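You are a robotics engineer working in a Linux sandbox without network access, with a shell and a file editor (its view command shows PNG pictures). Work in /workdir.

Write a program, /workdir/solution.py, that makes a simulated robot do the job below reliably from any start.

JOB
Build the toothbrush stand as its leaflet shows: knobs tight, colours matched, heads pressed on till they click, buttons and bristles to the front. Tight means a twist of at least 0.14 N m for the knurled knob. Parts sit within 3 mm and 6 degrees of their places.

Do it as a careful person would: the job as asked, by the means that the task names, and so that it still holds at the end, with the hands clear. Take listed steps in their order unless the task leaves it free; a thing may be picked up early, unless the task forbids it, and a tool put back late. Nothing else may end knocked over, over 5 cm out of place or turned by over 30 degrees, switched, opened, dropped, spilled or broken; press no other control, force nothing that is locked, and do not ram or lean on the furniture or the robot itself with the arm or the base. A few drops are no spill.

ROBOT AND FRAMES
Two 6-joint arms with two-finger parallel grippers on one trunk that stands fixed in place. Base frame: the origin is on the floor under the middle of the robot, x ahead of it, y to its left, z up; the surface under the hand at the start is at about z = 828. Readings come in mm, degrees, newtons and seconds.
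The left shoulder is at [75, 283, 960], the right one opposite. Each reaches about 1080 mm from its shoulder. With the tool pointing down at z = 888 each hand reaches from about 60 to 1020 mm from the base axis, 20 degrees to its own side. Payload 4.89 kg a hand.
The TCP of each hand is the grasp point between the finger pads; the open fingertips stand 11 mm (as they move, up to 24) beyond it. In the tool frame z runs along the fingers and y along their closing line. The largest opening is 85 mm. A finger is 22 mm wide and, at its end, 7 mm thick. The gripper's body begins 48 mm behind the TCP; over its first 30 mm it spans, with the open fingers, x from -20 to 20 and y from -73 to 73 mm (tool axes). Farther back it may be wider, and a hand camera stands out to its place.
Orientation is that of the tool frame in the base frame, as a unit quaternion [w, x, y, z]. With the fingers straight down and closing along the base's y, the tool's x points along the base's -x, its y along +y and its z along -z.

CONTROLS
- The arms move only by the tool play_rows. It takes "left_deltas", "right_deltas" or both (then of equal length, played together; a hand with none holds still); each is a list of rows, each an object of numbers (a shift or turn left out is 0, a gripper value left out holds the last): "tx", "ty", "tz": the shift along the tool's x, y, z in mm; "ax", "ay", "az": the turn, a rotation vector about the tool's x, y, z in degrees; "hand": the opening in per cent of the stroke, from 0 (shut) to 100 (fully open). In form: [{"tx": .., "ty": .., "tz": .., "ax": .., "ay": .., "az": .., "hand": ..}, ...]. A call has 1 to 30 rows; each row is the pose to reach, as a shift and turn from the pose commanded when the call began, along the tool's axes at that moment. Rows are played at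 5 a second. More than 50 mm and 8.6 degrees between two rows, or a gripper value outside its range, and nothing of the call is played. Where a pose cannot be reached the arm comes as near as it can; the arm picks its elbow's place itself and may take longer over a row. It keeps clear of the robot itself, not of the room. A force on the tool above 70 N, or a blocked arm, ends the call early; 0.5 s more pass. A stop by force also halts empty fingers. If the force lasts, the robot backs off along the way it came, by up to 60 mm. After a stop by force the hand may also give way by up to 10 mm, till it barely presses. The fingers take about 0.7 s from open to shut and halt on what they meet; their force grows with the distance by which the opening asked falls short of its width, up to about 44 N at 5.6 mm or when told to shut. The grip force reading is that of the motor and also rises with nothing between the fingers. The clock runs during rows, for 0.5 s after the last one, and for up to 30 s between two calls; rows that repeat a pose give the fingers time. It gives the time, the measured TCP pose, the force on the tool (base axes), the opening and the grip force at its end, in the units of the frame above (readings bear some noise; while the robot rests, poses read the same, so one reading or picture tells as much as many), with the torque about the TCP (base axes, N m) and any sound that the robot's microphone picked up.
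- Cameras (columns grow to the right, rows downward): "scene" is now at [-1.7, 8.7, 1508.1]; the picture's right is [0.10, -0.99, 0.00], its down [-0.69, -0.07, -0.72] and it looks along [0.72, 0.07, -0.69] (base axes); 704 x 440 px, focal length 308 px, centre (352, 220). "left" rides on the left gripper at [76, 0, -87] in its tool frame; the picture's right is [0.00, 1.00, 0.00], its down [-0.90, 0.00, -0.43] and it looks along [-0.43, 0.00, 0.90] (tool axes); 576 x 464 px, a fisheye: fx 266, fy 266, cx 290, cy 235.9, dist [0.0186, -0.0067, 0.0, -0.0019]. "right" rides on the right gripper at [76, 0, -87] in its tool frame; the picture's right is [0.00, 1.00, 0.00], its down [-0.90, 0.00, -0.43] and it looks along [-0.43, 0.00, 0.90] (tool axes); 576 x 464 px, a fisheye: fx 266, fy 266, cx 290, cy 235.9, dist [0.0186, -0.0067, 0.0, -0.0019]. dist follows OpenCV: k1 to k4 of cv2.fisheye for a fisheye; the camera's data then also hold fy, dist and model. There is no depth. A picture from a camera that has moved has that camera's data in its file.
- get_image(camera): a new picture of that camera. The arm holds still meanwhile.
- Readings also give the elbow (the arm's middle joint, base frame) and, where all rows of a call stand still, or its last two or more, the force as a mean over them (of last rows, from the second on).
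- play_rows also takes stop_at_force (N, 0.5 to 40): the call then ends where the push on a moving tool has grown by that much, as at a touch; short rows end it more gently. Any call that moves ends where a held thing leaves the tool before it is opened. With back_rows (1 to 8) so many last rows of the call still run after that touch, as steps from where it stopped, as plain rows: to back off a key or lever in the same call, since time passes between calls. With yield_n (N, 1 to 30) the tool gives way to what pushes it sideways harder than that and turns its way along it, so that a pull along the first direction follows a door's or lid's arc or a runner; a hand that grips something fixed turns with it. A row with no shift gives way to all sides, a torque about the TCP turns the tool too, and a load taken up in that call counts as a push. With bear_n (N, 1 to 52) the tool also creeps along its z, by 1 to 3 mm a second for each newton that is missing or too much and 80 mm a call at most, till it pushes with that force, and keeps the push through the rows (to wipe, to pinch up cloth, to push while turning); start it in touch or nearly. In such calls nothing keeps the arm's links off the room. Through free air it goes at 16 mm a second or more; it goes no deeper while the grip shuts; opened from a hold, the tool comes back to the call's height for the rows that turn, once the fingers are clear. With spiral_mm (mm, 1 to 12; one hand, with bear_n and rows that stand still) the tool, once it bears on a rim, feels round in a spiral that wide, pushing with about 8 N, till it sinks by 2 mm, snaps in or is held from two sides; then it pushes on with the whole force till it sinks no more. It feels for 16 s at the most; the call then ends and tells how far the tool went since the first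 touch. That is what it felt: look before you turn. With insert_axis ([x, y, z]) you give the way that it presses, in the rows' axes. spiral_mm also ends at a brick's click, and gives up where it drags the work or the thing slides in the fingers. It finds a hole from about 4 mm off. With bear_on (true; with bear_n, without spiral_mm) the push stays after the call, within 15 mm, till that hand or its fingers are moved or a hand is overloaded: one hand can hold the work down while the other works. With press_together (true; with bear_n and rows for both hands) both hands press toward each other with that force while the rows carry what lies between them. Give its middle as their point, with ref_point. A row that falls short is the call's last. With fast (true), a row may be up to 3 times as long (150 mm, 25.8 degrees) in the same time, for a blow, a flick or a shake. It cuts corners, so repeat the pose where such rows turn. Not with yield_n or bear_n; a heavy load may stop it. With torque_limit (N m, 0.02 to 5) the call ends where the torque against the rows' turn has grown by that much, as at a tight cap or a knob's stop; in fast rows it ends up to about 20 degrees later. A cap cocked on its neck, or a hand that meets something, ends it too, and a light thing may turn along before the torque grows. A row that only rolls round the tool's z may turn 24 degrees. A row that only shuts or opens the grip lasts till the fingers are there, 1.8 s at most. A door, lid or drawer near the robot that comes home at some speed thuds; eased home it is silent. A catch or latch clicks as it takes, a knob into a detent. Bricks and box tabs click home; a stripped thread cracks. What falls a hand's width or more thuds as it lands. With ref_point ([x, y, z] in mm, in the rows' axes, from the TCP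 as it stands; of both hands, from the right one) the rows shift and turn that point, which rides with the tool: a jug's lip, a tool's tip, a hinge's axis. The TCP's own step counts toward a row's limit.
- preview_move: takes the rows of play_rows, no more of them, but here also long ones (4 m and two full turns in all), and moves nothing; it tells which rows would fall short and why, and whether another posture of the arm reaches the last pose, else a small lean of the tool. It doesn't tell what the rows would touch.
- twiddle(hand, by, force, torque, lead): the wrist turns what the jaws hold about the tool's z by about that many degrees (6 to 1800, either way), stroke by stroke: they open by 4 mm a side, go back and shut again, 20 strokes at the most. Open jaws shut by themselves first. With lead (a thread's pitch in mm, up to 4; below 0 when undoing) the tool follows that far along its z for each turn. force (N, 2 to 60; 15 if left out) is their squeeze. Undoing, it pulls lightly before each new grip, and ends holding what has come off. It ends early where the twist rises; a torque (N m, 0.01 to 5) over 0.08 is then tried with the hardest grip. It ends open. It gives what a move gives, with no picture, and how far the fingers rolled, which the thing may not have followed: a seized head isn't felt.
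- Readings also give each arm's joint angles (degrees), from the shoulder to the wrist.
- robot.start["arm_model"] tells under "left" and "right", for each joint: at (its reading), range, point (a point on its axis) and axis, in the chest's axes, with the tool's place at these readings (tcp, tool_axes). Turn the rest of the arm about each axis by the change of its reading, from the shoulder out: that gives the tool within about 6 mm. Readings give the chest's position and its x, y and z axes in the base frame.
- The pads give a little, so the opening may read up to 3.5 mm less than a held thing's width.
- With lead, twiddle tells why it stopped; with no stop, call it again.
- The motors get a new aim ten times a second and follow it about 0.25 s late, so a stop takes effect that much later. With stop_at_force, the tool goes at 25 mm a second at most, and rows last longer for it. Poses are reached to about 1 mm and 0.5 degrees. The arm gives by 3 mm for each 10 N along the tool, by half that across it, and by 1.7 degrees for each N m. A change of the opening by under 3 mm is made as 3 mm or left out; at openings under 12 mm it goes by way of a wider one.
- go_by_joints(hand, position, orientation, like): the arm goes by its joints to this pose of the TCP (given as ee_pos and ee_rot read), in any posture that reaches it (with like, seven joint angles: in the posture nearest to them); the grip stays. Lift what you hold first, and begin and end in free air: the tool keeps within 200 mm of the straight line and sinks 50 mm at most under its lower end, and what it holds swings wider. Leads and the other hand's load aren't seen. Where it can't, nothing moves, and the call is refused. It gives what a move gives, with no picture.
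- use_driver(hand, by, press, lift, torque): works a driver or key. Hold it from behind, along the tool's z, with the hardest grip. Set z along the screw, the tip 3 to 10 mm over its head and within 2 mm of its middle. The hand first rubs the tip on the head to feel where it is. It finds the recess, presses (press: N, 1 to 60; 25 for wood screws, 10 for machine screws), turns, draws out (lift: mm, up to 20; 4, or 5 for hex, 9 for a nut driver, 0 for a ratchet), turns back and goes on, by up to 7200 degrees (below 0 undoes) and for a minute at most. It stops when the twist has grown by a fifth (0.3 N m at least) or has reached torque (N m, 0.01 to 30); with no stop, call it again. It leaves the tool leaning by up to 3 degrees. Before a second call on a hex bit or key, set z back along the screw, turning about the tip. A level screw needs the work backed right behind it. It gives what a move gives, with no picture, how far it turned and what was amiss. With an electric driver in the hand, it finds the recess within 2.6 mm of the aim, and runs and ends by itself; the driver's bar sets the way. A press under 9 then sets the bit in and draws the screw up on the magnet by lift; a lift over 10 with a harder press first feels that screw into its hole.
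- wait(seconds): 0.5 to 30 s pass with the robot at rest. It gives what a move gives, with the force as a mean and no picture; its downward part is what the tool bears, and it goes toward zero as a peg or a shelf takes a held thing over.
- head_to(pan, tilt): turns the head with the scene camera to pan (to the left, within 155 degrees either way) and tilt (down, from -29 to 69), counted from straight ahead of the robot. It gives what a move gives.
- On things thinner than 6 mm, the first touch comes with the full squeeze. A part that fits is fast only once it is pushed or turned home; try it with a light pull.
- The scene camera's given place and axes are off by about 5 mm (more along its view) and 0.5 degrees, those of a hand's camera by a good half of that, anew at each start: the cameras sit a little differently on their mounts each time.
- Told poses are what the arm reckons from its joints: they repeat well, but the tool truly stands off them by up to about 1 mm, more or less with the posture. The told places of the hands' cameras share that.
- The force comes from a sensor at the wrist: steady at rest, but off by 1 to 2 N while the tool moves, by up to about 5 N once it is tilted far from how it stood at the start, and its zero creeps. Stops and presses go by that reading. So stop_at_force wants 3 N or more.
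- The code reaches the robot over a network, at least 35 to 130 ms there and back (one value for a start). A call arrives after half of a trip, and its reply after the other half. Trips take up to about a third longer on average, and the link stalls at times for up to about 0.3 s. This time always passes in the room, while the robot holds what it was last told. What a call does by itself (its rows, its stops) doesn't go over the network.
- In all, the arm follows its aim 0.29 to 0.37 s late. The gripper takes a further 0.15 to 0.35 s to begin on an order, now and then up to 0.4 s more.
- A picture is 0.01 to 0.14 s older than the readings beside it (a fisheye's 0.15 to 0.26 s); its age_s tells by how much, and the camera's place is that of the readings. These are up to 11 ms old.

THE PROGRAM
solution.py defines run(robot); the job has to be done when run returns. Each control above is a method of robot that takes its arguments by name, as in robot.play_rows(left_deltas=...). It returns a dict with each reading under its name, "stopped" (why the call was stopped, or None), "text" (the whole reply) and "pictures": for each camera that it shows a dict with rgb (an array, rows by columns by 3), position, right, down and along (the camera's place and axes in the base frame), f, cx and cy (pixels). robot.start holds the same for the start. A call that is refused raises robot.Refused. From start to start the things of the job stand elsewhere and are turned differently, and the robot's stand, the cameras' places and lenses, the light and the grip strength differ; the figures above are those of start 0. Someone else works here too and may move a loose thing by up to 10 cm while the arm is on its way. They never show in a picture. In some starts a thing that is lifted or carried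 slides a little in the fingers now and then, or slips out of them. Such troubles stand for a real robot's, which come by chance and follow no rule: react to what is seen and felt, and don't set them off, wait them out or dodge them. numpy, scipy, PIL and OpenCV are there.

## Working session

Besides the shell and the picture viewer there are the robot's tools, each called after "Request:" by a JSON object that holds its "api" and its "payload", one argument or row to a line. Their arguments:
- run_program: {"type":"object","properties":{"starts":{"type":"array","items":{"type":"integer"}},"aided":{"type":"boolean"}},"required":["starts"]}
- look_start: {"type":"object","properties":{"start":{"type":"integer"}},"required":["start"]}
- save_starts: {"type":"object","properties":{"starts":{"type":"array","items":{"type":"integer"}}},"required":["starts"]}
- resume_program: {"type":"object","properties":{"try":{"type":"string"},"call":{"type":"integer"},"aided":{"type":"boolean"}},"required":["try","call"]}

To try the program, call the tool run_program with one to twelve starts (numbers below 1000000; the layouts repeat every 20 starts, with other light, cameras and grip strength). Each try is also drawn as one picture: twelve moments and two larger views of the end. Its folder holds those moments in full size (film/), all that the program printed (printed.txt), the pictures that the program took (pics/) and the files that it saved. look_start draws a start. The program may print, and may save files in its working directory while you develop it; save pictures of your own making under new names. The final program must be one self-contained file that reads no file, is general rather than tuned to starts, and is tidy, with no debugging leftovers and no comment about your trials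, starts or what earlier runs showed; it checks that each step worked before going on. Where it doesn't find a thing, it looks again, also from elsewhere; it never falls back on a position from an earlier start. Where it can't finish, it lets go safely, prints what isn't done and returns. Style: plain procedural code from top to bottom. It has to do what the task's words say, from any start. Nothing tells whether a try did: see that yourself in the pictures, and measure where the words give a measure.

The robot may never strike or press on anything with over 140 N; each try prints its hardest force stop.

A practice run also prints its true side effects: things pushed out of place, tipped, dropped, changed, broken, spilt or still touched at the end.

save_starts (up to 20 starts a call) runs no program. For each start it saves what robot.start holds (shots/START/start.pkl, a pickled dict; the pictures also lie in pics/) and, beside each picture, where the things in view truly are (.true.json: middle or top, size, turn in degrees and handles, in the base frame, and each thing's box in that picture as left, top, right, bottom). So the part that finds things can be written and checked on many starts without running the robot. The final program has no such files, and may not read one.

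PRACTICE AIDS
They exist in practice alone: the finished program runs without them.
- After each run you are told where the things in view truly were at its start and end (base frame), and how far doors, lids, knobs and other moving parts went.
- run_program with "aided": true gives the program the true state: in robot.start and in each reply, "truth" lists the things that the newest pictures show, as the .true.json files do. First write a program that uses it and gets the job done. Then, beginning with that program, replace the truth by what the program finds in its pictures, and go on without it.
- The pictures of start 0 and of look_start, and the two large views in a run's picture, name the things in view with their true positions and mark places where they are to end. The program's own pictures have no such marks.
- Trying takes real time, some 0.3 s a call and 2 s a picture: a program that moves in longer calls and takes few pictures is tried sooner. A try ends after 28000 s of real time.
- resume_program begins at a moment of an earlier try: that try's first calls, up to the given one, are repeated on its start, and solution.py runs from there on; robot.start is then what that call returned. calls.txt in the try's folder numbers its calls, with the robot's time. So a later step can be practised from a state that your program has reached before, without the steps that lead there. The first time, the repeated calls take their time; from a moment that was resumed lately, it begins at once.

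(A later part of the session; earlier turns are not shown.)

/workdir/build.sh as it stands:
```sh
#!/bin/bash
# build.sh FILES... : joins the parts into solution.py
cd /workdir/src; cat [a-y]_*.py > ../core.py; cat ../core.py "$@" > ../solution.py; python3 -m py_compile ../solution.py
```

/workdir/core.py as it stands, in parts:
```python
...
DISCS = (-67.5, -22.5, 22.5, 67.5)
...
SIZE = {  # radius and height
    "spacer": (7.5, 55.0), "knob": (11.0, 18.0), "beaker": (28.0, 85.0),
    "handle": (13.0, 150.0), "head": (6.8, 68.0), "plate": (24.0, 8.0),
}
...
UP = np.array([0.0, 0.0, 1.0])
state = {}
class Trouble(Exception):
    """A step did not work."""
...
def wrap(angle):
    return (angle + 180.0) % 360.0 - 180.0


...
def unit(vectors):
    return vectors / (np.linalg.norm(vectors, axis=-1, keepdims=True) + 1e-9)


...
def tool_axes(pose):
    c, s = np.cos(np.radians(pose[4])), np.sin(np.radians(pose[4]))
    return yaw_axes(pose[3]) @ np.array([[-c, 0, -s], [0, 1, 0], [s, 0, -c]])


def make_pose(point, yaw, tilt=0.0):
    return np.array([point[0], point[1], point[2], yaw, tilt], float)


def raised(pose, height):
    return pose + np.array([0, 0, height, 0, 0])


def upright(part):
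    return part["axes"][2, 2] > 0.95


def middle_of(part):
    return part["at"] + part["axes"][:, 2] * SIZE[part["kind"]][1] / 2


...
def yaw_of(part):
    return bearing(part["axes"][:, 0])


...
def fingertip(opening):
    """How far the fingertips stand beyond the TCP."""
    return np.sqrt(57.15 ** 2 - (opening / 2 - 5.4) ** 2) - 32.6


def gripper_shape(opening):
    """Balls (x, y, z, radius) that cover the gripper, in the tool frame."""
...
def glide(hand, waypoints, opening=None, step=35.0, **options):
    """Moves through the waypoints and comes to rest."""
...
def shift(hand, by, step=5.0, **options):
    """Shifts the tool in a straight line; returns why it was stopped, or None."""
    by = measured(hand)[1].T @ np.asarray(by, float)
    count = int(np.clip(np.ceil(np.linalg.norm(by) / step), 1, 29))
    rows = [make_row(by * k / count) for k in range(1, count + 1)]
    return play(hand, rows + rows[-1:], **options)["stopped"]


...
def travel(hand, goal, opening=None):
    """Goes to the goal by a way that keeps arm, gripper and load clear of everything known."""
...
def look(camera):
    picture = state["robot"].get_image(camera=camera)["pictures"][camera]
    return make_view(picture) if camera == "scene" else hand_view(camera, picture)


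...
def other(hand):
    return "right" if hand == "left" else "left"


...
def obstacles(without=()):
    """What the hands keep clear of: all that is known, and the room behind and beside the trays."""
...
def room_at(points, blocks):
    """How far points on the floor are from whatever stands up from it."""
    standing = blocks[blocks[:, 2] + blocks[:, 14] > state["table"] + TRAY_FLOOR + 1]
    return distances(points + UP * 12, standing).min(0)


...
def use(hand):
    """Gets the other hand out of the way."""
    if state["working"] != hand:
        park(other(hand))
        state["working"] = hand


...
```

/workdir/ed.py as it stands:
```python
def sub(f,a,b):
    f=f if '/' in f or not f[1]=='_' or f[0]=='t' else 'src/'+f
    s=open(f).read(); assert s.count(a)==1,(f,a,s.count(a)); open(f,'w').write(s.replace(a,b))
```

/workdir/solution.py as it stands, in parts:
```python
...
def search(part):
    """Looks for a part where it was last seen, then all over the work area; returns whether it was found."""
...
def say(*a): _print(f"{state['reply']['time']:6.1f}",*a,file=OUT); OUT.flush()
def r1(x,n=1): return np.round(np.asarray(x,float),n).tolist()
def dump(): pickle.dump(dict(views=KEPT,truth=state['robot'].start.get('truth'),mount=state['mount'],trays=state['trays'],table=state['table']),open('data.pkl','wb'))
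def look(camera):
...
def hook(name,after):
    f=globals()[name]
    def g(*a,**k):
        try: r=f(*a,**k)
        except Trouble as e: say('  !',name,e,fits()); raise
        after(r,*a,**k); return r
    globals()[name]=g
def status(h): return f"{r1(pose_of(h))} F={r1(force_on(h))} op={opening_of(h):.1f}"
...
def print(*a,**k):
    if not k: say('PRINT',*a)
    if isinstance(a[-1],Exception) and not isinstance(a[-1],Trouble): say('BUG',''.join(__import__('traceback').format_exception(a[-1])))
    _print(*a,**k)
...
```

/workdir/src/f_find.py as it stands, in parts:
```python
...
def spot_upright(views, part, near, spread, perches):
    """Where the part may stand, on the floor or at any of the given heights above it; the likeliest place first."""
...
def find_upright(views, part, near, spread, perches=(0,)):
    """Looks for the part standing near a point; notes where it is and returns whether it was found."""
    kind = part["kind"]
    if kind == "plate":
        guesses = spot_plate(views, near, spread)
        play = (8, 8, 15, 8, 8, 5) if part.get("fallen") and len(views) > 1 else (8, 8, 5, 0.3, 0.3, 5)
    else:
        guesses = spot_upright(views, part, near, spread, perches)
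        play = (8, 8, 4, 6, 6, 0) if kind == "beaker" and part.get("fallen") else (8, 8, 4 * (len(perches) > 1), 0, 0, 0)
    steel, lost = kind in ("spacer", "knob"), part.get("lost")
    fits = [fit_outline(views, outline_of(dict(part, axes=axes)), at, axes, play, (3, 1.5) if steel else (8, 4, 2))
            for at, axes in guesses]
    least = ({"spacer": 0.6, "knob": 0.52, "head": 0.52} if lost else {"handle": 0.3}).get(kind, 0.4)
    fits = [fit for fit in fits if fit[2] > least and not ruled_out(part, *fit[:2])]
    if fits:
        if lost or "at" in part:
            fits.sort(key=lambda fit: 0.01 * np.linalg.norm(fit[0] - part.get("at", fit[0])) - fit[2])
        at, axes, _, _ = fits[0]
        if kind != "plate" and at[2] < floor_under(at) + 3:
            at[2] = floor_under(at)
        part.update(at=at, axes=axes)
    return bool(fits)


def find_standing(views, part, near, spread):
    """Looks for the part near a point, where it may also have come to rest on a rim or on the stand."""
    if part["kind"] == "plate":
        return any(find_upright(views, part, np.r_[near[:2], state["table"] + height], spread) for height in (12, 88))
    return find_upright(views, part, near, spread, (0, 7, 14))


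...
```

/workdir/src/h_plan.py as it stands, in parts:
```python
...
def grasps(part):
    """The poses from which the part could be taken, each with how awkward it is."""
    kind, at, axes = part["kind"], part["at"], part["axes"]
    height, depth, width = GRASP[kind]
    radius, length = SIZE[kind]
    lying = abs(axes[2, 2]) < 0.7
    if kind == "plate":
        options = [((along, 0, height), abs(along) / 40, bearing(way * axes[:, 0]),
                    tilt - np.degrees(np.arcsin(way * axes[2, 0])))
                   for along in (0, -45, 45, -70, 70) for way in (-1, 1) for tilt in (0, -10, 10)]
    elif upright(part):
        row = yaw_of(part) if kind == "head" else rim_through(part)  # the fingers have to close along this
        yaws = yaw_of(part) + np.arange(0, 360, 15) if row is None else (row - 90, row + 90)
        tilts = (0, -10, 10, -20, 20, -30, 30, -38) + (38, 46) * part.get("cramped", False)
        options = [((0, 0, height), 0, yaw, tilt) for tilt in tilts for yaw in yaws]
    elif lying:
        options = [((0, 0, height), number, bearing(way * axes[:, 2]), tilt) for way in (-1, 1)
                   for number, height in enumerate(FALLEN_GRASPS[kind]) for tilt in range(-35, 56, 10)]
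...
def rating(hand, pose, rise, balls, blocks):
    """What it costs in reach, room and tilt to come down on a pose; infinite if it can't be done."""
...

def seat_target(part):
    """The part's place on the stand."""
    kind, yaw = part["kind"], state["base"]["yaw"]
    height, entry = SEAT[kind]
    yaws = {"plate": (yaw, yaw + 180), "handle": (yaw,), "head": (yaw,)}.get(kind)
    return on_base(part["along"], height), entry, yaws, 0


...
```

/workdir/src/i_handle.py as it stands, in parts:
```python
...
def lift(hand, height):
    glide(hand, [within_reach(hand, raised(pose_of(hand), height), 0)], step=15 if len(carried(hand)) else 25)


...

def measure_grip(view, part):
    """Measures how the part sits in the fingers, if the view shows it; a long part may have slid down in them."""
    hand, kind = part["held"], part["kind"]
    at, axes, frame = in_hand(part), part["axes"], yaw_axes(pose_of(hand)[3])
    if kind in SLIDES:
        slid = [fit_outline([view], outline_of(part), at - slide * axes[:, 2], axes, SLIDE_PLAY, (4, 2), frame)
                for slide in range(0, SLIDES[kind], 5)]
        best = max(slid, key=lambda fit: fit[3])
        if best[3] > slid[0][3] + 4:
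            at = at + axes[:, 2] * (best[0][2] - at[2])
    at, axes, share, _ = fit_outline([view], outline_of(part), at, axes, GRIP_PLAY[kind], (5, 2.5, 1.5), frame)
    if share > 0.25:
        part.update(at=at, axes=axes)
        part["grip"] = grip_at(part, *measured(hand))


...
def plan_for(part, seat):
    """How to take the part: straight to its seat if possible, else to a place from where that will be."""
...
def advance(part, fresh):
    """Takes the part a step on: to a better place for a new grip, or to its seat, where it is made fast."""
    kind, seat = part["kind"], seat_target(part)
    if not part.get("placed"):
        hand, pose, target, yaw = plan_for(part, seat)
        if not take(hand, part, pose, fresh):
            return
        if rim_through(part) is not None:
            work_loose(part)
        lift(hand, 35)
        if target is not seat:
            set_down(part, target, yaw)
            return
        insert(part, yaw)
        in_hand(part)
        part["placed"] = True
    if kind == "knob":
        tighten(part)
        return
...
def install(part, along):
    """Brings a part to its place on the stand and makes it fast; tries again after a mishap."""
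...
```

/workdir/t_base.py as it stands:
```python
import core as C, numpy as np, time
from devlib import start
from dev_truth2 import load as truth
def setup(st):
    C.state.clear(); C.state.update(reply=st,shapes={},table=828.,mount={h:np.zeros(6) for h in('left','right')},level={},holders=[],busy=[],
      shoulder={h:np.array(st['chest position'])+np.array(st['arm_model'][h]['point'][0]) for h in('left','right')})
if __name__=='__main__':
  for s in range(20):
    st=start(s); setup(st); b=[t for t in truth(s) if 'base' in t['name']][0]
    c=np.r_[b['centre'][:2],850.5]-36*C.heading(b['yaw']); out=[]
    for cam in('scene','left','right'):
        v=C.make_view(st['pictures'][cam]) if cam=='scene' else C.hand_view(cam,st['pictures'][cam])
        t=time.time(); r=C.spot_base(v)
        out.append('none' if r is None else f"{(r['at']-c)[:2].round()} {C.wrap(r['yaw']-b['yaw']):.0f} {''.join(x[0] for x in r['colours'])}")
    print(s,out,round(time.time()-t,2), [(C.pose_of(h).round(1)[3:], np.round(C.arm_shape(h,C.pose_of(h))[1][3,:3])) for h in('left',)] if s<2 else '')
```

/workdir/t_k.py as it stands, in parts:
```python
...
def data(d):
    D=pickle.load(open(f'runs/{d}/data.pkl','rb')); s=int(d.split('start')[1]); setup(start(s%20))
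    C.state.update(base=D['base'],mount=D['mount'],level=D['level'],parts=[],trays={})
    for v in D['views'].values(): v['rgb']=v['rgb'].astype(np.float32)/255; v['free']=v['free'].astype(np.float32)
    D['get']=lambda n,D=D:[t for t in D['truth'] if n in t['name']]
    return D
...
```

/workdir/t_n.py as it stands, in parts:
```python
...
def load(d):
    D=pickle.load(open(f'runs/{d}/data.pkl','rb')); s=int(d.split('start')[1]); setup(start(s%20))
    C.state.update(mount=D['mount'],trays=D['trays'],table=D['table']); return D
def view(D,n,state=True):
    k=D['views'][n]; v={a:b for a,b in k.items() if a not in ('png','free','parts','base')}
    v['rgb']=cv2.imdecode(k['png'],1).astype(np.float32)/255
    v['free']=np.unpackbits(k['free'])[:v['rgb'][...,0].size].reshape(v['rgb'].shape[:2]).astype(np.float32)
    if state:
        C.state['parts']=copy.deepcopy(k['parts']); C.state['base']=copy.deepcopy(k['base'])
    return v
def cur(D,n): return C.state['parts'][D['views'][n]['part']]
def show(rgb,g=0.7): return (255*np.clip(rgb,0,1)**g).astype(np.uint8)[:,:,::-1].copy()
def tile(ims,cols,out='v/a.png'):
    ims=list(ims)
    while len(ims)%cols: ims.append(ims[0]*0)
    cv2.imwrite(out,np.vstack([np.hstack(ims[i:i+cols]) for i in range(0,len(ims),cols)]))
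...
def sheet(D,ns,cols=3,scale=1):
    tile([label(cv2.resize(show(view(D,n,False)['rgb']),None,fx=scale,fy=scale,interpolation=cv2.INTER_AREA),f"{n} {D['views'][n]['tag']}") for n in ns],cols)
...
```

View /workdir/v/a.png

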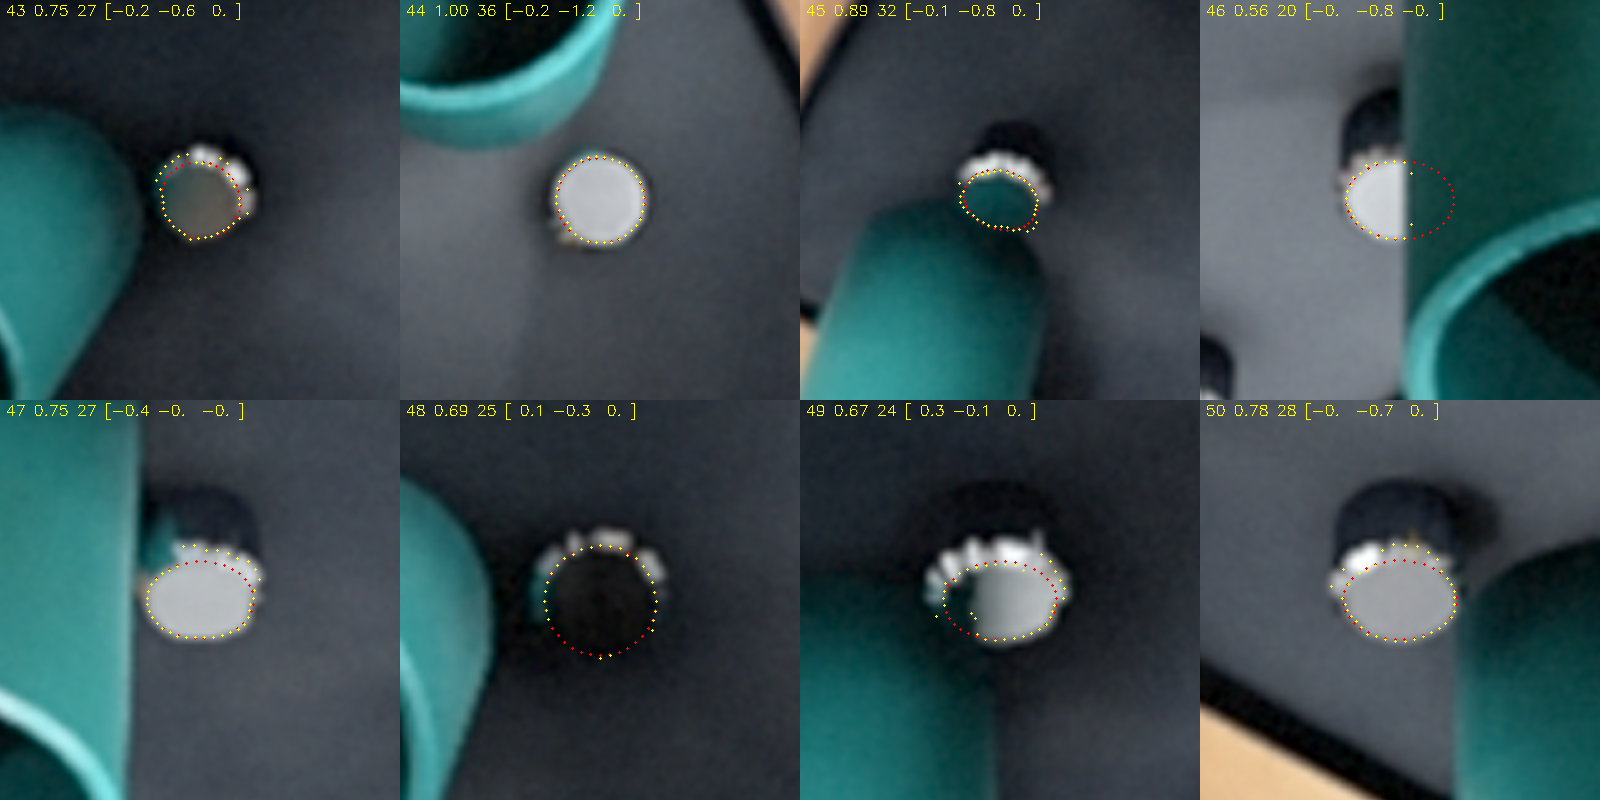

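```bash
cd /workdir && cat > t_ev.py <<'E'
import glob,re,os,sys
nom={'spacer':46,'plate':23,'knob':27,'handle':108,'head':56,'beaker':73}
n=0
for d in sorted(glob.glob('runs/0*_start*')):
    if not os.path.exists(d+'/out.txt') or not os.path.exists(d+'/solution.py'): continue
    src=open(d+'/solution.py').read()
    if 'DROPS' in src or 'FORCED' in src or int(d[5:8]) in(30,) or int(d[5:8])<int(sys.argv[1]): continue
    L=open(d+'/out.txt').read().split('\n'); n+=1
    part=None; ev=[]; took=None
    for l in L:
        m=re.search(r'INSTALL (?:\w+ )?(\w+) -?\d',l)
        if m: part=m.group(1)
        if ' took ' in l: took=float(l[:6]); g0=None
        m=re.search(r' grip \[(.*?), (.*?), (.*?)\]',l)
        if m:
            r=(float(m.group(1))**2+float(m.group(3))**2)**.5
            if abs(r-nom[part])>7: ev.append(f'slide {part} {r-nom[part]:.0f}')
        if 'PRINT Mishap' in l:
            t=l.split('Mishap: ')[1]
            ev.append(f'SLIP {part} +{float(l[:6])-took:.0f}s' if 'held thing' in t or 'slipped' in t else f'moved {part}' if 'not where' in t or 'been moved' in t else '~'+t[:30])
    ok=any('stand is built' in l for l in L)
    ev=[e for i,e in enumerate(ev) if not i or e!=ev[i-1]]
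    if ev or not ok: print(d[5:],'OK' if ok else 'FAIL',ev[:6])
print(n)
E
grep -l . runs/02[0-9]_start*/solution.py | head -1; head -30 mkdrop2.py | cut -c1-160; python3 t_ev.py 14
```

```text
runs/020_start40/solution.py
"""mkdrop.py 'layout:kindN@frac,...' ... : dev build that opens the fingers in mid-carry, to practise the recovery."""
import sys,subprocess,numpy as np,t_plan,core
table={}
for a in sys.argv[1:]:
    s,spec=a.split(':'); t_plan.world(int(s)%20); b=core.state['base']
    table[(round(b['at'][0]),round(b['at'][1]),round(b['yaw']))]={d.split('@')[0]:float(d.split('@')[1]) for d in spec.split(',') if d}
open('src/z_drop.py','w').write('''
DROPS=%r
SEEN={}
_glide=glide
def glide(hand,waypoints,opening=None,step=35.,**o):
    held=[p for p in state['parts'] if p.get('held')==hand]
    if held and 'hover' in [f.function for f in _insp.stack(0)[1:4]] and not held[0].get('devseen'):
        p=held[0]; p['devseen']=True; SEEN[p['kind']]=SEEN.get(p['kind'],0)+1; b=state['base']
        drops=DROPS[min(DROPS,key=lambda k:np.linalg.norm(np.subtract(k,(*b['at'][:2],b['yaw']))))]
        frac=drops.get(p['kind']+str(SEEN[p['kind']]))
        if frac is not None:
            start=pose_of(hand); poses=spaced([start]+list(waypoints),step); k=min(int(frac*len(poses)) if frac<1 else int(frac)-2,27); poses=(poses+poses[-1:]*
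            place,axes=measured(hand)
            rows=[make_row(axes.T@(q[:3]-place),Rotation.from_matrix(axes.T@tool_axes(q)).as_rotvec(degrees=True)) for q in poses]
            rows[k]['hand']=min(100,(GRASP[p['kind']][2]+9)/.85); play(hand,rows); set_opening(hand,0)
            q=state['robot'].get_image(camera=hand)
            say('DROPPED',name_of(p),status(hand),[(t['centre'],t['yaw'],t['tilt']) for t in q.get('truth',[]) if p['kind'] in t['name'] and p.get('colour','') 
            raise Trouble('dev drop')
    _glide(hand,waypoints,opening,step,**o)
_fbr=face_by_row
def face_by_row(parts):
    _fbr(parts); b=state['base']; drops=DROPS[min(DROPS,key=lambda k:np.linalg.norm(np.subtract(k,(*b['at'][:2],b['yaw']))))]
    for p in parts:
        if p['kind']=='handle' and 'axes' in p: p['axes']=yaw_axes(drops.get(p['colour'],0))@p['axes']
017_start33 FAIL ['~the robot refused: row 1 steps']
018_start33 FAIL []
019_start33 FAIL []
021_start61 FAIL []
021_start62 FAIL []
021_start63 FAIL []
021_start68 FAIL ['~the spacer is not seen to be h']
021_start70 FAIL []
021_start75 FAIL []
021_start76 FAIL []
021_start79 FAIL []
022_start88 OK ['SLIP plate +4s', 'slide plate 27', 'slide plate 28']
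022_start90 OK ['SLIP handle +12s', 'moved handle']
024_start102 OK ['moved knob']
024_start106 OK ['moved knob']
025_start104 OK ['SLIP plate +4s', 'slide plate 52', 'slide handle -7']
029_start128 OK ['SLIP plate +5s', '~the pink handle does not go in']
029_start129 OK ['moved knob']
032_start151 OK ['moved knob', 'slide handle 31', 'slide handle 17']
032_start154 FAIL ['SLIP plate +12s', '~there is no way to take the pl']
032_start201 OK ['SLIP plate +2s', 'slide plate 28']
032_start209 OK ['SLIP plate +2s', 'slide plate 28']
032_start213 FAIL ['moved knob', '~there is no way to take the kn']
43
```

```bash
cd /workdir && sed -i "s/    if 'DROPS' in src or 'FORCED' in src or int(d\[5:8\]) in(30,) or/    if int(d[5:8]) in(17,18,19,21) or/; s/    if ev or not ok: print/    ev=[e for e in ev if e[0]!='~' and 'slide plate' not in e]\n    if ev: print/; s/part=None; ev=\[\]; took=None/part=None; ev=[]; took=0/" t_ev.py && sed -i "s/        if m:\n            r=/XX/; s/            if abs(r-nom\[part\])>7/            if part in nom and abs(r-nom[part])>7/" t_ev.py && python3 t_ev.py 0 | cut -c1-170
```

```text
013_start13 FAIL ['SLIP spacer +20s']
013_start2 FAIL ['moved knob']
013_start5 OK ['moved head']
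020_start47 FAIL ['moved spacer']
020_start53 FAIL ['moved spacer']
022_start88 OK ['SLIP plate +4s']
022_start90 OK ['SLIP handle +12s', 'moved handle']
023_start95 OK ['SLIP handle +4s']
023_start99 OK ['moved knob']
024_start102 OK ['moved knob']
024_start106 OK ['moved knob']
025_start104 OK ['SLIP plate +4s', 'slide handle -7']
026_start111 FAIL ['moved spacer']
027_start118 FAIL ['SLIP plate +1s']
028_start123 FAIL ['slide beaker 27']
029_start128 OK ['SLIP plate +5s']
029_start129 OK ['moved knob']
030_start139 OK ['moved plate']
030_start140 FAIL ['SLIP plate +27s', 'moved knob', 'moved knob', 'moved handle', 'moved head', 'moved head']
030_start142 FAIL ['moved plate']
030_start143 OK ['SLIP plate +20s', 'moved knob']
030_start150 OK ['moved spacer', 'slide spacer 12', 'SLIP plate +6s']
030_start151 OK ['SLIP plate +9s', 'SLIP plate +8s', 'moved knob', 'slide handle 21']
030_start152 FAIL ['SLIP plate +20s', 'moved handle', 'moved beaker']
030_start154 FAIL ['moved spacer']
032_start151 OK ['moved knob', 'slide handle 31', 'slide handle 17']
032_start154 FAIL ['SLIP plate +12s']
032_start201 OK ['SLIP plate +2s']
032_start209 OK ['SLIP plate +2s']
032_start213 FAIL ['moved knob']
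84
```

```bash
cd /workdir && cat > t_y.py <<'E'
import re,sys
for d in '032_start201 032_start209 029_start128 022_start88 025_start104 032_start151 022_start90 032_start148 032_start200 032_start210'.split():
    out=[]
    for l in open(f'runs/{d}/out.txt'):
        m=re.search(r'INSTALL (?:\w+ )?(\w+) -?\d',l)
        if m: part=m.group(1); first=True
        if ' took ' in l: first=True
        m=re.search(r' grip \[(.*?), (.*?), (.*?)\] err \[(.*?), (.*?), (.*?)\]',l)
        if m and first: out.append(f"{part[:2]} {(float(m.group(1))**2+float(m.group(3))**2)**.5+float(m.group(6)):.0f}"); first=False
    print(d[4:],' | '.join(out))
E
python3 t_y.py; grep -B3 -A12 "orange handle" runs/032_start151/out.txt | cut -c1-170 | sed -n '/INSTALL orange handle/,/INSTALL blue head/p'; grep -A28 "INSTALL green handle" runs/032_start151/out.txt | cut -c1-170 | head -0
```

```text
start201 sp 47 | sp 47 | pl 51 | kn 27 | kn 27 | ha 109 | ha 108 | ha 109 | ha 108 | he 57 | he 57 | he 56 | he 56 | be 74
start209 sp 48 | sp 45 | pl 51 | kn 28 | kn 27 | ha 108 | ha 108 | ha 108 | ha 107 | he 56 | he 56 | he 57 | he 56 | be 73
start128 sp 46 | sp 46 | pl 23 | kn 26 | kn 26 | ha 108 | ha 107 | ha 107 | ha 107 | ha 108 | he 54 | he 55 | he 55 | he 54 | be 73
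start88 sp 47 | sp 47 | pl 50 | kn 27 | kn 26 | ha 107 | ha 110 | ha 107 | ha 108 | he 52 | he 56 | he 56 | he 56 | be 73
start104 sp 48 | sp 48 | pl 75 | kn 27 | kn 27 | ha 107 | ha 109 | ha 109 | ha 108 | he 56 | he 56 | he 57 | he 57 | be 73
start151 sp 47 | sp 47 | pl 23 | kn 28 | kn 29 | ha 109 | ha 109 | ha 139 | ha 125 | he 56 | he 56 | he 57 | he 56 | be 73
start90 sp 46 | sp 45 | pl 24 | kn 26 | kn 26 | ha 108 | ha 142 | ha 107 | ha 107 | he 56 | he 56 | he 55 | he 56 | be 73
start148 sp 47 | sp 47 | pl 24 | kn 27 | kn 27 | ha 108 | ha 107 | ha 108 | ha 108 | he 56 | he 56 | he 56 | he 57 | be 73
start200 sp 47 | sp 47 | pl 24 | kn 27 | kn 27 | ha 108 | ha 107 | ha 108 | ha 107 | he 53 | he 55 | he 56 | he 56 | be 74
start210 sp 47 | sp 47 | pl 23 | kn 28 | kn 27 | ha 107 | ha 108 | ha 108 | ha 108 | he 56 | he 56 | he 56 | he 56 | be 74
 604.4 INSTALL orange handle 67.5 cpu 22
 604.4  plan ('right', [812.0, -337.0, 940.0, -60.0, 0.0], -61, [776.0, -64.0, 851.0], 0)
 608.2  find orange handle True [812.1, -337.6, 832.2] err [1.1, -0.6, 0.2] yaw -0.2 lean 0.0/0 0.32(24) 0.46(35) v59
 614.5  took True [811.7, -338.1, 940.0, -59.9, 0.4] F=[0.0, 0.3, 0.3] op=25.6
 622.9  stand True [777.2, 3.5, 850.7] -91.4 0.41(77)
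 622.9  grip [-1.9, 0.2, 125.0] err [0.2, -1.2, 0.1] yaw 3.3 lean 0.4/0 0.24(24) 0.22(22) 0.56(58) 0.23(25) 0.19(21) 0.65(68) v60
 624.2  poise miss [0.0, 0.3, -0.1] [774.3, -64.1, 1041.8, -61.4, 0.5] F=[0.1, 0.8, -1.8] op=25.6
 628.0  down 4 N left 2.2 [774.1, -63.8, 974.9, -61.4, 0.4] F=[0.7, 0.4, -0.4] op=25.6
 634.8  inspect orange handle True False [-0.0, 0.1, 0.0] err [0.4, -0.7, 0.7] yaw 3.6 lean 0.2/0 z -0.3 0.88(67) v61
 634.8  label -3.2 err [0.6, -0.9, 0.7] yaw 0.4 lean 0.0/0 v61
 634.8 INSTALL blue head -67.5 cpu 23
```

```bash
cd /workdir && cat src/b_arm.py | sed -n 1,94p; grep -n "wait\|get_image" runs/032_start154/calls.txt | sed -n 28,40p; head -5 runs/032_start154/calls.txt | cut -c1-200
```

```text
# ---------------------------------------------------------------- arm and room model

def arm_azimuth(hand, wrist):
    """The way the arm points when its wrist is at that place."""
    out = wrist - state["shoulder"][hand]
    return bearing(out) + SIDE[hand] * np.degrees(np.arcsin(ARM_OFFSET / max(np.hypot(out[0], out[1]), ARM_OFFSET + 1)))


def arm_shape(hand, pose):
    """Returns the reach to spare (below 0: out of reach) and balls that cover the arm."""
    axes, shoulder = tool_axes(pose), state["shoulder"][hand]
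    wrist = pose[:3] - TOOL * axes[:, 2]
    azimuth = arm_azimuth(hand, wrist)
    normal = heading(azimuth + 90)
    link = np.cross(axes[:, 2], normal)
    link /= np.linalg.norm(link)
    knuckle = wrist - WRIST * link
    forearm_end = knuckle + SIDE[hand] * ARM_OFFSET * normal
    span = forearm_end - shoulder
    length = np.linalg.norm(span)
    roll = np.degrees(np.arctan2(link @ axes[:, 1], -link @ axes[:, 0]))
    roll = abs(pose[3] - azimuth + wrap(-roll - pose[3] + azimuth))
    spare = min(UPPER_ARM + FOREARM - 6 - length, length - 250, 5 * (170 - roll))
    foot = min((length ** 2 + UPPER_ARM ** 2 - FOREARM ** 2) / (2 * length), UPPER_ARM)
    elbow = shoulder + (span * foot + np.cross(span, normal) * np.sqrt(UPPER_ARM ** 2 - foot ** 2)) / length
    centres = [wrist, knuckle, (knuckle + forearm_end) / 2]
    centres += [forearm_end + (elbow - forearm_end) * k for k in (0, 0.15, 0.3, 0.45)]
    return spare, np.c_[centres, np.full(len(centres), 52.0)]


def fingertip(opening):
    """How far the fingertips stand beyond the TCP."""
    return np.sqrt(57.15 ** 2 - (opening / 2 - 5.4) ** 2) - 32.6


def gripper_shape(opening):
    """Balls (x, y, z, radius) that cover the gripper, in the tool frame."""
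    opening = round(opening)
    if opening not in state["shapes"]:
        half, tip = opening / 2, fingertip(opening)
        knee = np.array([57 + 0.11 * opening, -64 - 0.28 * opening])
        rods = [  # from (y, z), to (y, z), radius, half width
            ((half + 3.5, tip - 3.5), (half + 3.5, tip - 36), 3.5, 8),
            ((half + 9, tip - 9), (half + 9, tip - 36), 4, 6),
            ((half + 9, tip - 43), (half + 27, tip - 51), 6.5, 9),
            ((half + 27, tip - 51), knee, 6.5, 9),
            ((half + 8, tip - 46), (14, -80), 6, 14),
            (knee, (30, -84), 6.5, 3),
            ((6, -59), (32, -84), 10, 11),
        ]
        balls = []
        for start, end, radius, width in rods:
            count = int(np.hypot(*np.subtract(end, start)) / radius) + 2
            for y, z in np.linspace(start, end, count):
                balls += [(x, s * y, z, radius) for x in (-width, 0, width) for s in (-1, 1)]
        balls += [(x, y, -110, 12) for x in (-27, 0, 27) for y in (-20, 20)]
        balls += [(0, 0, z, 41) for z in (-125, -150, -175, -200)]
        balls += [(-46, y, z, 13) for y in (-9, 9) for z in (-92, -105, -118)]
        balls += [(78, 0, -100, 21), (55, 0, -114, 11)]
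        state["shapes"][opening] = np.array(balls, float)
    return state["shapes"][opening]


def block(centre, half, yaw=0.0, corner=0.0, axes=None):
    """An obstacle: a box whose upright edges may be rounded."""
    axes = yaw_axes(yaw) if axes is None else axes
    return np.r_[centre, axes.ravel(), half, corner]


def post(foot, radius, height, axes=np.eye(3)):
    return block(foot + axes[:, 2] * height / 2, (radius, radius, height / 2), corner=radius, axes=axes)


def distances(points, blocks):
    """Signed distance of each point (columns) from each block (rows)."""
    local = np.abs((points[None] - blocks[:, None, :3]) @ blocks[:, 3:12].reshape(-1, 3, 3))
    corner = blocks[:, None, 15]
    beyond = local - blocks[:, None, 12:15]
    flat = beyond[..., :2] + corner[..., None]
    side = np.linalg.norm(np.maximum(flat, 0), axis=2) + np.minimum(flat.max(2), 0) - corner
    top = beyond[..., 2]
    return np.hypot(np.maximum(side, 0), np.maximum(top, 0)) + np.minimum(np.maximum(side, top), 0)


def clearance(hand, pose, balls, blocks):
    """Returns the reach to spare and the least gap (30 at most) between arm, gripper or load and the blocks."""
    spare, arm = arm_shape(hand, pose)
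    centres = pose[:3] + balls[:, :3] @ tool_axes(pose).T
    gap = min(30.0, (distances(arm[:, :3], blocks) - arm[:, 3]).min())
    near = blocks[distances(centres[::7], blocks).min(1) < 130]
    if len(near):
        gap = min(gap, (distances(centres, near) - balls[:, 3]).min())
    return spare, gap
66:66 111.2 s get_image
68:68 114.0 s get_image
73:73 127.3 s get_image
80:80 138.8 s get_image
82:82 143.1 s get_image
87:87 158.7 s get_image
89:89 161.9 s wait
93:93 169.4 s get_image
95:95 172.2 s get_image
97:97 175.9 s get_image
99:99 178.6 s get_image
101:101 181.8 s get_image
103:103 186.2 s get_image
1 2.7 s play_rows
2 5.4 s play_rows
3 5.5 s get_image
4 7.8 s play_rows
5 7.9 s get_image
```

```bash
cd /workdir && cat > t_y.py <<'E'
from ed import sub
sub('i_handle.py','''def measure_grip(view, part):''','''def draw_out(plate):
    """Hooks shut fingers into a hole of the plate and draws it sideways, away from what it lies on or against."""
    way = freer_side(plate)
    hand, pose = hooking_pose(plate, way)
    use(hand)
    travel(hand, raised(pose, 40), 0)
    glide(hand, [raised(pose, 10)])
    for depth in (18, 9, 9):
        shift(hand, -UP * depth, stop_at_force=3)
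        shift(hand, 14 * way, stop_at_force=15)
    lift(hand, 40)
    plate["fallen"] = True


def measure_grip(view, part):''')
sub('i_handle.py','''        hand, pose, target, yaw = plan_for(part, seat)
''','''        try:
            hand, pose, target, yaw = plan_for(part, seat)
        except Trouble:
            if kind == "plate":
                draw_out(part)
            raise
''')
sub('h_plan.py','''def seat_target(part):''','''def freer_side(plate):
    """The level way across the plate in which it slopes down or, if it lies flat, has more room."""
    axes, blocks, merits = plate["axes"], obstacles([plate]), []
    for side in (-1, 1):
        way = unit(side * axes[:, 1] * (1, 1, 0))
        points = plate["at"] + np.outer(range(-100, 101, 25), axes[:, 0]) + 60 * way
        points[:, 2] = state["table"]
        room = min(room_at(points, blocks).min(), points[:, 0].min() - state["edge"])
        merits.append((room - 250 * side * axes[2, 1], way))
    return max(merits, key=lambda merit: merit[0])[1]


def hooking_pose(plate, way):
    """A hand, and its pose with a corner of the shut fingers in one of the plate's holes."""
    blocks, yaw = obstacles([plate]), yaw_of(plate)
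    hands = state["working"], other(state["working"])
    for along, hand, turn, tilt in itertools.product(sorted(DISCS, key=abs), hands, (0, 180), (-25, 25)):
        pose = make_pose(plate["at"] + plate["axes"] @ (along, 0, SIZE["plate"][1]), wrap(yaw + turn), tilt)
        pose[:3] -= fingertip(0) * tool_axes(pose)[:, 2]
        if all(rating(hand, pose + np.r_[drawn * way, 0, 0], 40, gripper_shape(0), blocks) < np.inf for drawn in (0, 42)):
            return hand, pose
    raise Trouble("there is no way to draw the plate out")


def seat_target(part):''')
sub('h_plan.py','''                   for along in (0, -45, 45, -70, 70) for way in (-1, 1) for tilt in (0, -10, 10)]''','''                   for along in (0, -45, 45, -70, 70) for way in (-1, 1) for tilt in (0, -10, 10) if abs(axes[2, 1]) < 0.2]''')
sub('f_find.py','''        guesses = spot_upright(views, part, near, spread, perches)
''','''        guesses = spot_upright(views, part, near, spread, perches)
        if part.get("lost") and "at" in part and upright(part):
            guesses.append((part["at"].copy(), part["axes"]))
''')
E
python3 t_y.py && cat > src/z_res.py <<'E'
RESUME=('/workdir/runs/032_start154/data.pkl',35,'plate',0.0)
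def build():
    D=pickle.load(open(RESUME[0],'rb')); k=D['views'][RESUME[1]]
    state.update(mount=D['mount'],trays=D['trays'],table=D['table'],base=k['base'],parts=k['parts'],working=k['hand'],edge=D.get('edge',D['trays']['left']['at'][0]-170),holders=D.get('holders',[]))
    p=state['parts'][k['part']]; p.update(lost=True,fallen=True,held=False)
    install(p,RESUME[3])
E
sed -i "s/table=state\['table'\]),open/table=state['table'],edge=state.get('edge'),holders=state['holders']),open/" src/dev.txt && cat >> src/dev.txt <<'E'
hook('draw_out',lambda r,p:say(' drawn out',status(state['working'])))
hook('hooking_pose',lambda r,p,w:say(' hook',r[0],r1(r[1]),r1(w,2)))
E
./build.sh dev.txt z_res.py && cat > t_z.py <<'E'
from t_n import *
D=load('032_start213'); C.state['edge']=560; C.state['holders']=[]
views=[view(D,n) for n in range(46,51)]; p=cur(D,50); print(p['at'],p.get('missed'),p['lost']); print(C.find_standing(views,p,C.middle_of(p),25),p['at'])
D=load('032_start154'); C.state['edge']=505; C.state['holders']=[]; C.state['working']='left'; v=view(D,44); p=cur(D,44)
views=[view(D,n) for n in range(39,44)]; p=cur(D,43); C.find_standing(views,p,C.middle_of(p),25); w=C.freer_side(p); print(p['at'],p['axes'][2],w,C.hooking_pose(p,w)); sheet(D,[39,41,43],3)
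E
python3 t_z.py
```

```text
[683.32170443 413.4663059  832.47061109] None True
True [683.94510286 414.48106094 832.47061109]
[617.95907719  72.32405546 842.14088057] [-0.0008801   0.59136351  0.80640463] [-0.98316712  0.18270856 -0.        ] ('left', array([ 619.27226782,  105.39934917,  870.63004219, -100.49058655,
        -25.        ]))
```

View /workdir/v/a.png

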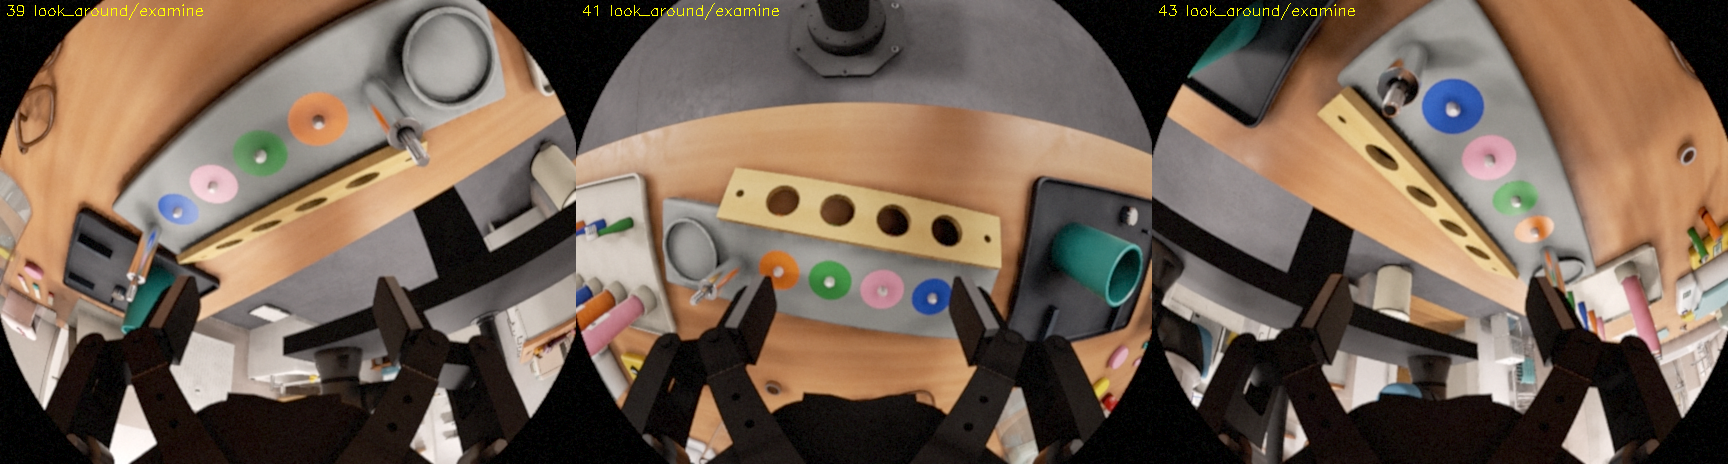

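Request:
{"api": "resume_program", "payload": {
  "try": "032_start154",
  "call": 97,
  "aided": true
}}

```text
start 154: the program ran to its end; ended at 439 s after 144 calls; force stops 0; side effects: none; picture: runs/033_start154/film.png
truly, at the start (base frame, mm): toothbrush stand base middle [667.0, 31.0, 876.0], turned -101.0 degrees; spacer tube middle [588.0, 278.0, 859.0], turned -157.0 degrees; spacer tube middle [621.0, 439.0, 859.0], turned -12.0 degrees; bamboo rack plate middle [743.0, 356.0, 850.0], turned -92.0 degrees; rinsing beaker middle [646.0, 294.0, 874.0], turned -92.0 degrees; blue brush handle middle [714.0, -321.0, 907.0], turned -90.0 degrees; pink brush handle middle [714.0, -197.0, 907.0], turned -90.0 degrees; green brush handle middle [714.0, -383.0, 907.0], turned -90.0 degrees; orange brush handle middle [714.0, -259.0, 907.0], turned -90.0 degrees; knurled knob middle [606.0, 390.0, 841.0], turned -96.0 degrees; knurled knob middle [679.0, 388.0, 841.0], turned -92.0 degrees; blue brush head middle [617.0, -259.0, 866.0], turned -90.0 degrees; pink brush head middle [617.0, -383.0, 866.0], turned -90.0 degrees; green brush head middle [617.0, -197.0, 866.0], turned -90.0 degrees; orange brush head middle [617.0, -321.0, 866.0], turned -90.0 degrees; toothbrush tray middle [664.0, -290.0, 841.0], turned -90.0 degrees
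truly, at the end (base frame, mm): toothbrush stand base middle [667.0, 31.0, 876.0], turned -101.0 degrees; spacer tube middle [655.0, -38.0, 877.0], turned -160.0 degrees; spacer tube middle [693.0, 171.0, 877.0], turned -11.0 degrees; bamboo rack plate middle [612.0, 76.0, 844.0], turned -101.0 degrees; rinsing beaker middle [646.0, 294.0, 874.0], turned -92.0 degrees; blue brush handle middle [714.0, -321.0, 907.0], turned -90.0 degrees; pink brush handle middle [714.0, -197.0, 907.0], turned -90.0 degrees; green brush handle middle [714.0, -383.0, 907.0], turned -90.0 degrees; orange brush handle middle [714.0, -259.0, 907.0], turned -90.0 degrees; knurled knob middle [606.0, 390.0, 841.0], turned -96.0 degrees; knurled knob middle [679.0, 388.0, 841.0], turned -92.0 degrees; blue brush head middle [617.0, -259.0, 866.0], turned -90.0 degrees; pink brush head middle [617.0, -383.0, 866.0], turned -90.0 degrees; green brush head middle [617.0, -197.0, 866.0], turned -90.0 degrees; orange brush head middle [617.0, -321.0, 866.0], turned -90.0 degrees; stand parts tray middle [678.0, 358.0, 837.0], turned -92.0 degrees
truly, parts that move: top centre bench drawer slides from 0 (shut) to 380 (open) mm: 0 at the start, 0 to 0 on the way, 0 at the end; ultraviolet box lid turns from 0 (shut) to 100 (open) degrees: -0 at the start, -0 to -0 on the way, -0 at the end; ultraviolet box start button slides from 0 (shut) to 3 (open) mm: -0 at the start, -0 to -0 on the way, -0 at the end
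Mishap: there is no way to take the plate
Mishap: there is no way to take the plate
Not done: plate, knob, knob, blue handle, pink handle, green handle, orange handle, blue head, pink head, green head, orange head, beaker
```

```bash
cd /workdir && cut -c1-230 runs/033_start154/out.txt | head -32
```

```text
 175.9 INSTALL plate 0.0 cpu 1
 186.2  find plate True [616.4, 72.4, 841.8] err [-0.7, -1.2, 0.2] yaw 0.6 lean 32.0/144 0.62(352) v2
 206.3  find plate True [617.8, 72.2, 842.2] err [0.4, -1.4, 0.4] yaw 0.5 lean 36.4/144 0.72(679) v7
 206.3  examined True err [0.4, -1.4, 0.4] yaw 0.5 lean 36.4/144 [-0.58, 0.11, 0.8]
 206.3  plan None
 206.3  plan None
 206.3  plan None
 206.3  plan None
 206.3  hook left [619.1, 105.3, 870.7, -100.5, -25.0] [-0.98, 0.18, -0.0]
 220.0  drawn out [578.5, 113.1, 900.9, -100.6, -25.2] F=[0.9, -0.3, 0.6] op=0.0
 220.0 PRINT Mishap: there is no way to take the plate
 220.0 RECOVER [578.5, 113.1, 900.9, -100.6, -25.2] F=[0.9, -0.3, 0.6] op=0.0
 229.5  stand True [673.7, 65.1, 849.9] -100.46 1.00(192) 1.00(192)
 236.0  inspect plate False False [-55.9, 7.1, -62.8] err [1.4, -1.4, 0.4] yaw 0.5 lean 36.4/146 z -2.2 0.05(29) v10
 246.3  find plate True [615.8, 73.2, 842.1] err [-0.2, -0.4, 0.5] yaw 0.5 lean 30.8/146 0.78(442) v13
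 266.5  find plate True [616.1, 73.1, 841.4] err [-0.1, -0.5, -0.3] yaw 0.5 lean 34.4/146 0.72(678) v18
 266.5  examined True err [-0.1, -0.5, -0.3] yaw 0.5 lean 34.4/146 [-0.56, 0.1, 0.82]
 266.5  plan None
 266.5  plan None
 266.5  plan None
 266.5  plan None
 266.5  hook left [617.6, 106.1, 870.1, -100.5, -25.0] [-0.98, 0.18, -0.0]
 280.0  drawn out [577.4, 114.2, 900.5, -100.5, -25.3] F=[0.3, 0.4, 1.0] op=0.0
 280.0 PRINT Mishap: there is no way to take the plate
 280.0 RECOVER [577.4, 114.2, 900.5, -100.5, -25.3] F=[0.3, 0.4, 1.0] op=0.0
 289.2  stand True [673.9, 65.2, 849.9] -100.52 1.00(192) 1.00(192)
 295.5  inspect plate False False [-57.8, 7.9, -63.5] err [1.9, -2.5, 0.7] yaw 0.5 lean 34.4/148 z -2.4 0.05(27) v21
 305.9  find plate False 0.0  0.79(448) v24
 305.9  find plate False 0.0  0.11(62) v24
 305.9  lying plate False 0.0    v24
 316.7  find plate False 0.0  0.74(417) v27
 316.7  find plate False 0.0  0.07(41) v27
```

```bash
cd /workdir && cat > src/z_res.py <<'E'
def build():
    D=pickle.load(open('/workdir/runs/032_start154/data.pkl','rb')); k=D['views'][43]
    state.update(mount=D['mount'],trays=D['trays'],table=D['table'],base=k['base'],parts=k['parts'],working=k['hand'],edge=505,holders=[])
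    p=state['parts'][k['part']]; state['DEVPART']=k['part']
    find_standing([dict(q,rgb=cv2.imdecode(q['png'],1).astype(np.float32)/255,free=np.ones((464,576),np.float32)) for q in D['views'][39:44]],p,middle_of(p),25)
    hook('shift',lambda r,h,by,**k:(look(h),say('  shift',r1(by),r,status(h),[(t['centre'],t['tilt']) for t in state['LT'] if 'plate' in t['name']])))
    draw_out(p)
def withdraw(): pass
E
./build.sh dev.txt z_res.py
```

```text
(no output)
```

Request:
{"api": "resume_program", "payload": {
  "try": "032_start154",
  "call": 97,
  "aided": true
}}

```text
start 154: the program ran to its end; ended at 191 s after 15 calls; force stops 0; side effects: none; picture: runs/034_start154/film.png
truly, at the start (base frame, mm): toothbrush stand base middle [667.0, 31.0, 876.0], turned -101.0 degrees; spacer tube middle [588.0, 278.0, 859.0], turned -157.0 degrees; spacer tube middle [621.0, 439.0, 859.0], turned -12.0 degrees; bamboo rack plate middle [743.0, 356.0, 850.0], turned -92.0 degrees; rinsing beaker middle [646.0, 294.0, 874.0], turned -92.0 degrees; blue brush handle middle [714.0, -321.0, 907.0], turned -90.0 degrees; pink brush handle middle [714.0, -197.0, 907.0], turned -90.0 degrees; green brush handle middle [714.0, -383.0, 907.0], turned -90.0 degrees; orange brush handle middle [714.0, -259.0, 907.0], turned -90.0 degrees; knurled knob middle [606.0, 390.0, 841.0], turned -96.0 degrees; knurled knob middle [679.0, 388.0, 841.0], turned -92.0 degrees; blue brush head middle [617.0, -259.0, 866.0], turned -90.0 degrees; pink brush head middle [617.0, -383.0, 866.0], turned -90.0 degrees; green brush head middle [617.0, -197.0, 866.0], turned -90.0 degrees; orange brush head middle [617.0, -321.0, 866.0], turned -90.0 degrees; toothbrush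 tray middle [664.0, -290.0, 841.0], turned -90.0 degrees
truly, at the end (base frame, mm): toothbrush stand base middle [667.0, 31.0, 876.0], turned -101.0 degrees; spacer tube middle [654.0, -38.0, 877.0], turned -160.0 degrees; spacer tube middle [693.0, 171.0, 877.0], turned -11.0 degrees; bamboo rack plate middle [614.0, 74.0, 845.0], turned -101.0 degrees; rinsing beaker middle [646.0, 294.0, 874.0], turned -92.0 degrees; blue brush handle middle [714.0, -321.0, 907.0], turned -90.0 degrees; pink brush handle middle [714.0, -197.0, 907.0], turned -90.0 degrees; green brush handle middle [714.0, -383.0, 907.0], turned -90.0 degrees; orange brush handle middle [714.0, -259.0, 907.0], turned -90.0 degrees; knurled knob middle [606.0, 390.0, 841.0], turned -96.0 degrees; knurled knob middle [679.0, 388.0, 841.0], turned -92.0 degrees; blue brush head middle [617.0, -259.0, 866.0], turned -90.0 degrees; pink brush head middle [617.0, -383.0, 866.0], turned -90.0 degrees; green brush head middle [617.0, -197.0, 866.0], turned -90.0 degrees; orange brush head middle [617.0, -321.0, 866.0], turned -90.0 degrees; stand parts tray middle [678.0, 358.0, 837.0], turned -92.0 degrees
truly, parts that move: top centre bench drawer slides from 0 (shut) to 380 (open) mm: 0 at the start, 0 to 0 on the way, 0 at the end
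Not done: plate, knob, knob, blue handle, pink handle, green handle, orange handle, blue head, pink head, green head, orange head, beaker
```

```bash
cd /workdir; d=$(ls -d runs/*_start154 | tail -1); cut -c1-260 $d/out.txt | grep -v "  > "; python3 -c "
from t_n import *
D=load('$d'[5:]); tile([cv2.resize(show(view(D,n,False)['rgb'])[170:370,170:410],None,fx=2.2,fy=2.2) for n in range(6)],3)"
```

```text
 175.9  find plate True [618.0, 72.3, 842.1]  0.73(686) v-1
 175.9  hook left [619.3, 105.4, 870.6, -100.5, -25.0] [-0.98, 0.18, -0.0]
 181.5   shift [-0.0, -0.0, -18.0] stopped in row 4 (left hand): the force on the tool changed by as much as was asked; the commanded pose now lies on the row's line, as far along as the tool got [619.0, 105.9, 874.4, -100.3, -25.1] F=[0.1, 0.1, 0.6] op=0.0 [(
 183.2   shift [-13.8, 2.6, -0.0] None [605.3, 108.3, 874.2, -100.3, -25.1] F=[0.9, -0.3, 1.2] op=0.0 [([615.0, 74.0, 845.0], 145)]
 184.7   shift [-0.0, -0.0, -9.0] stopped in row 3 (left hand): the force on the tool changed by as much as was asked; the commanded pose now lies on the row's line, as far along as the tool got [605.4, 108.4, 866.1, -100.3, -25.1] F=[0.5, -0.3, 1.7] op=0.0 [(
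 186.3   shift [-13.8, 2.6, -0.0] None [591.8, 111.2, 865.9, -100.3, -25.1] F=[0.7, -0.1, 1.4] op=0.0 [([613.0, 74.0, 844.0], 147)]
 187.7   shift [-0.0, -0.0, -9.0] stopped in row 3 (left hand): the force on the tool changed by as much as was asked; the commanded pose now lies on the row's line, as far along as the tool got [591.8, 110.8, 859.5, -100.3, -25.1] F=[0.6, 0.0, 1.2] op=0.0 [([
 189.3   shift [-13.8, 2.6, -0.0] None [578.4, 113.5, 859.8, -100.3, -25.1] F=[0.8, -0.2, 1.2] op=0.0 [([614.0, 74.0, 845.0], 146)]
 190.7  drawn out [578.2, 113.2, 900.5, -100.3, -25.1] F=[0.6, 0.6, 0.8] op=0.0
 190.7 PRINT Not done: plate, knob, knob, blue handle, pink handle, green handle, orange handle, blue head, pink head, green head, orange head, beaker
 190.7 END
```

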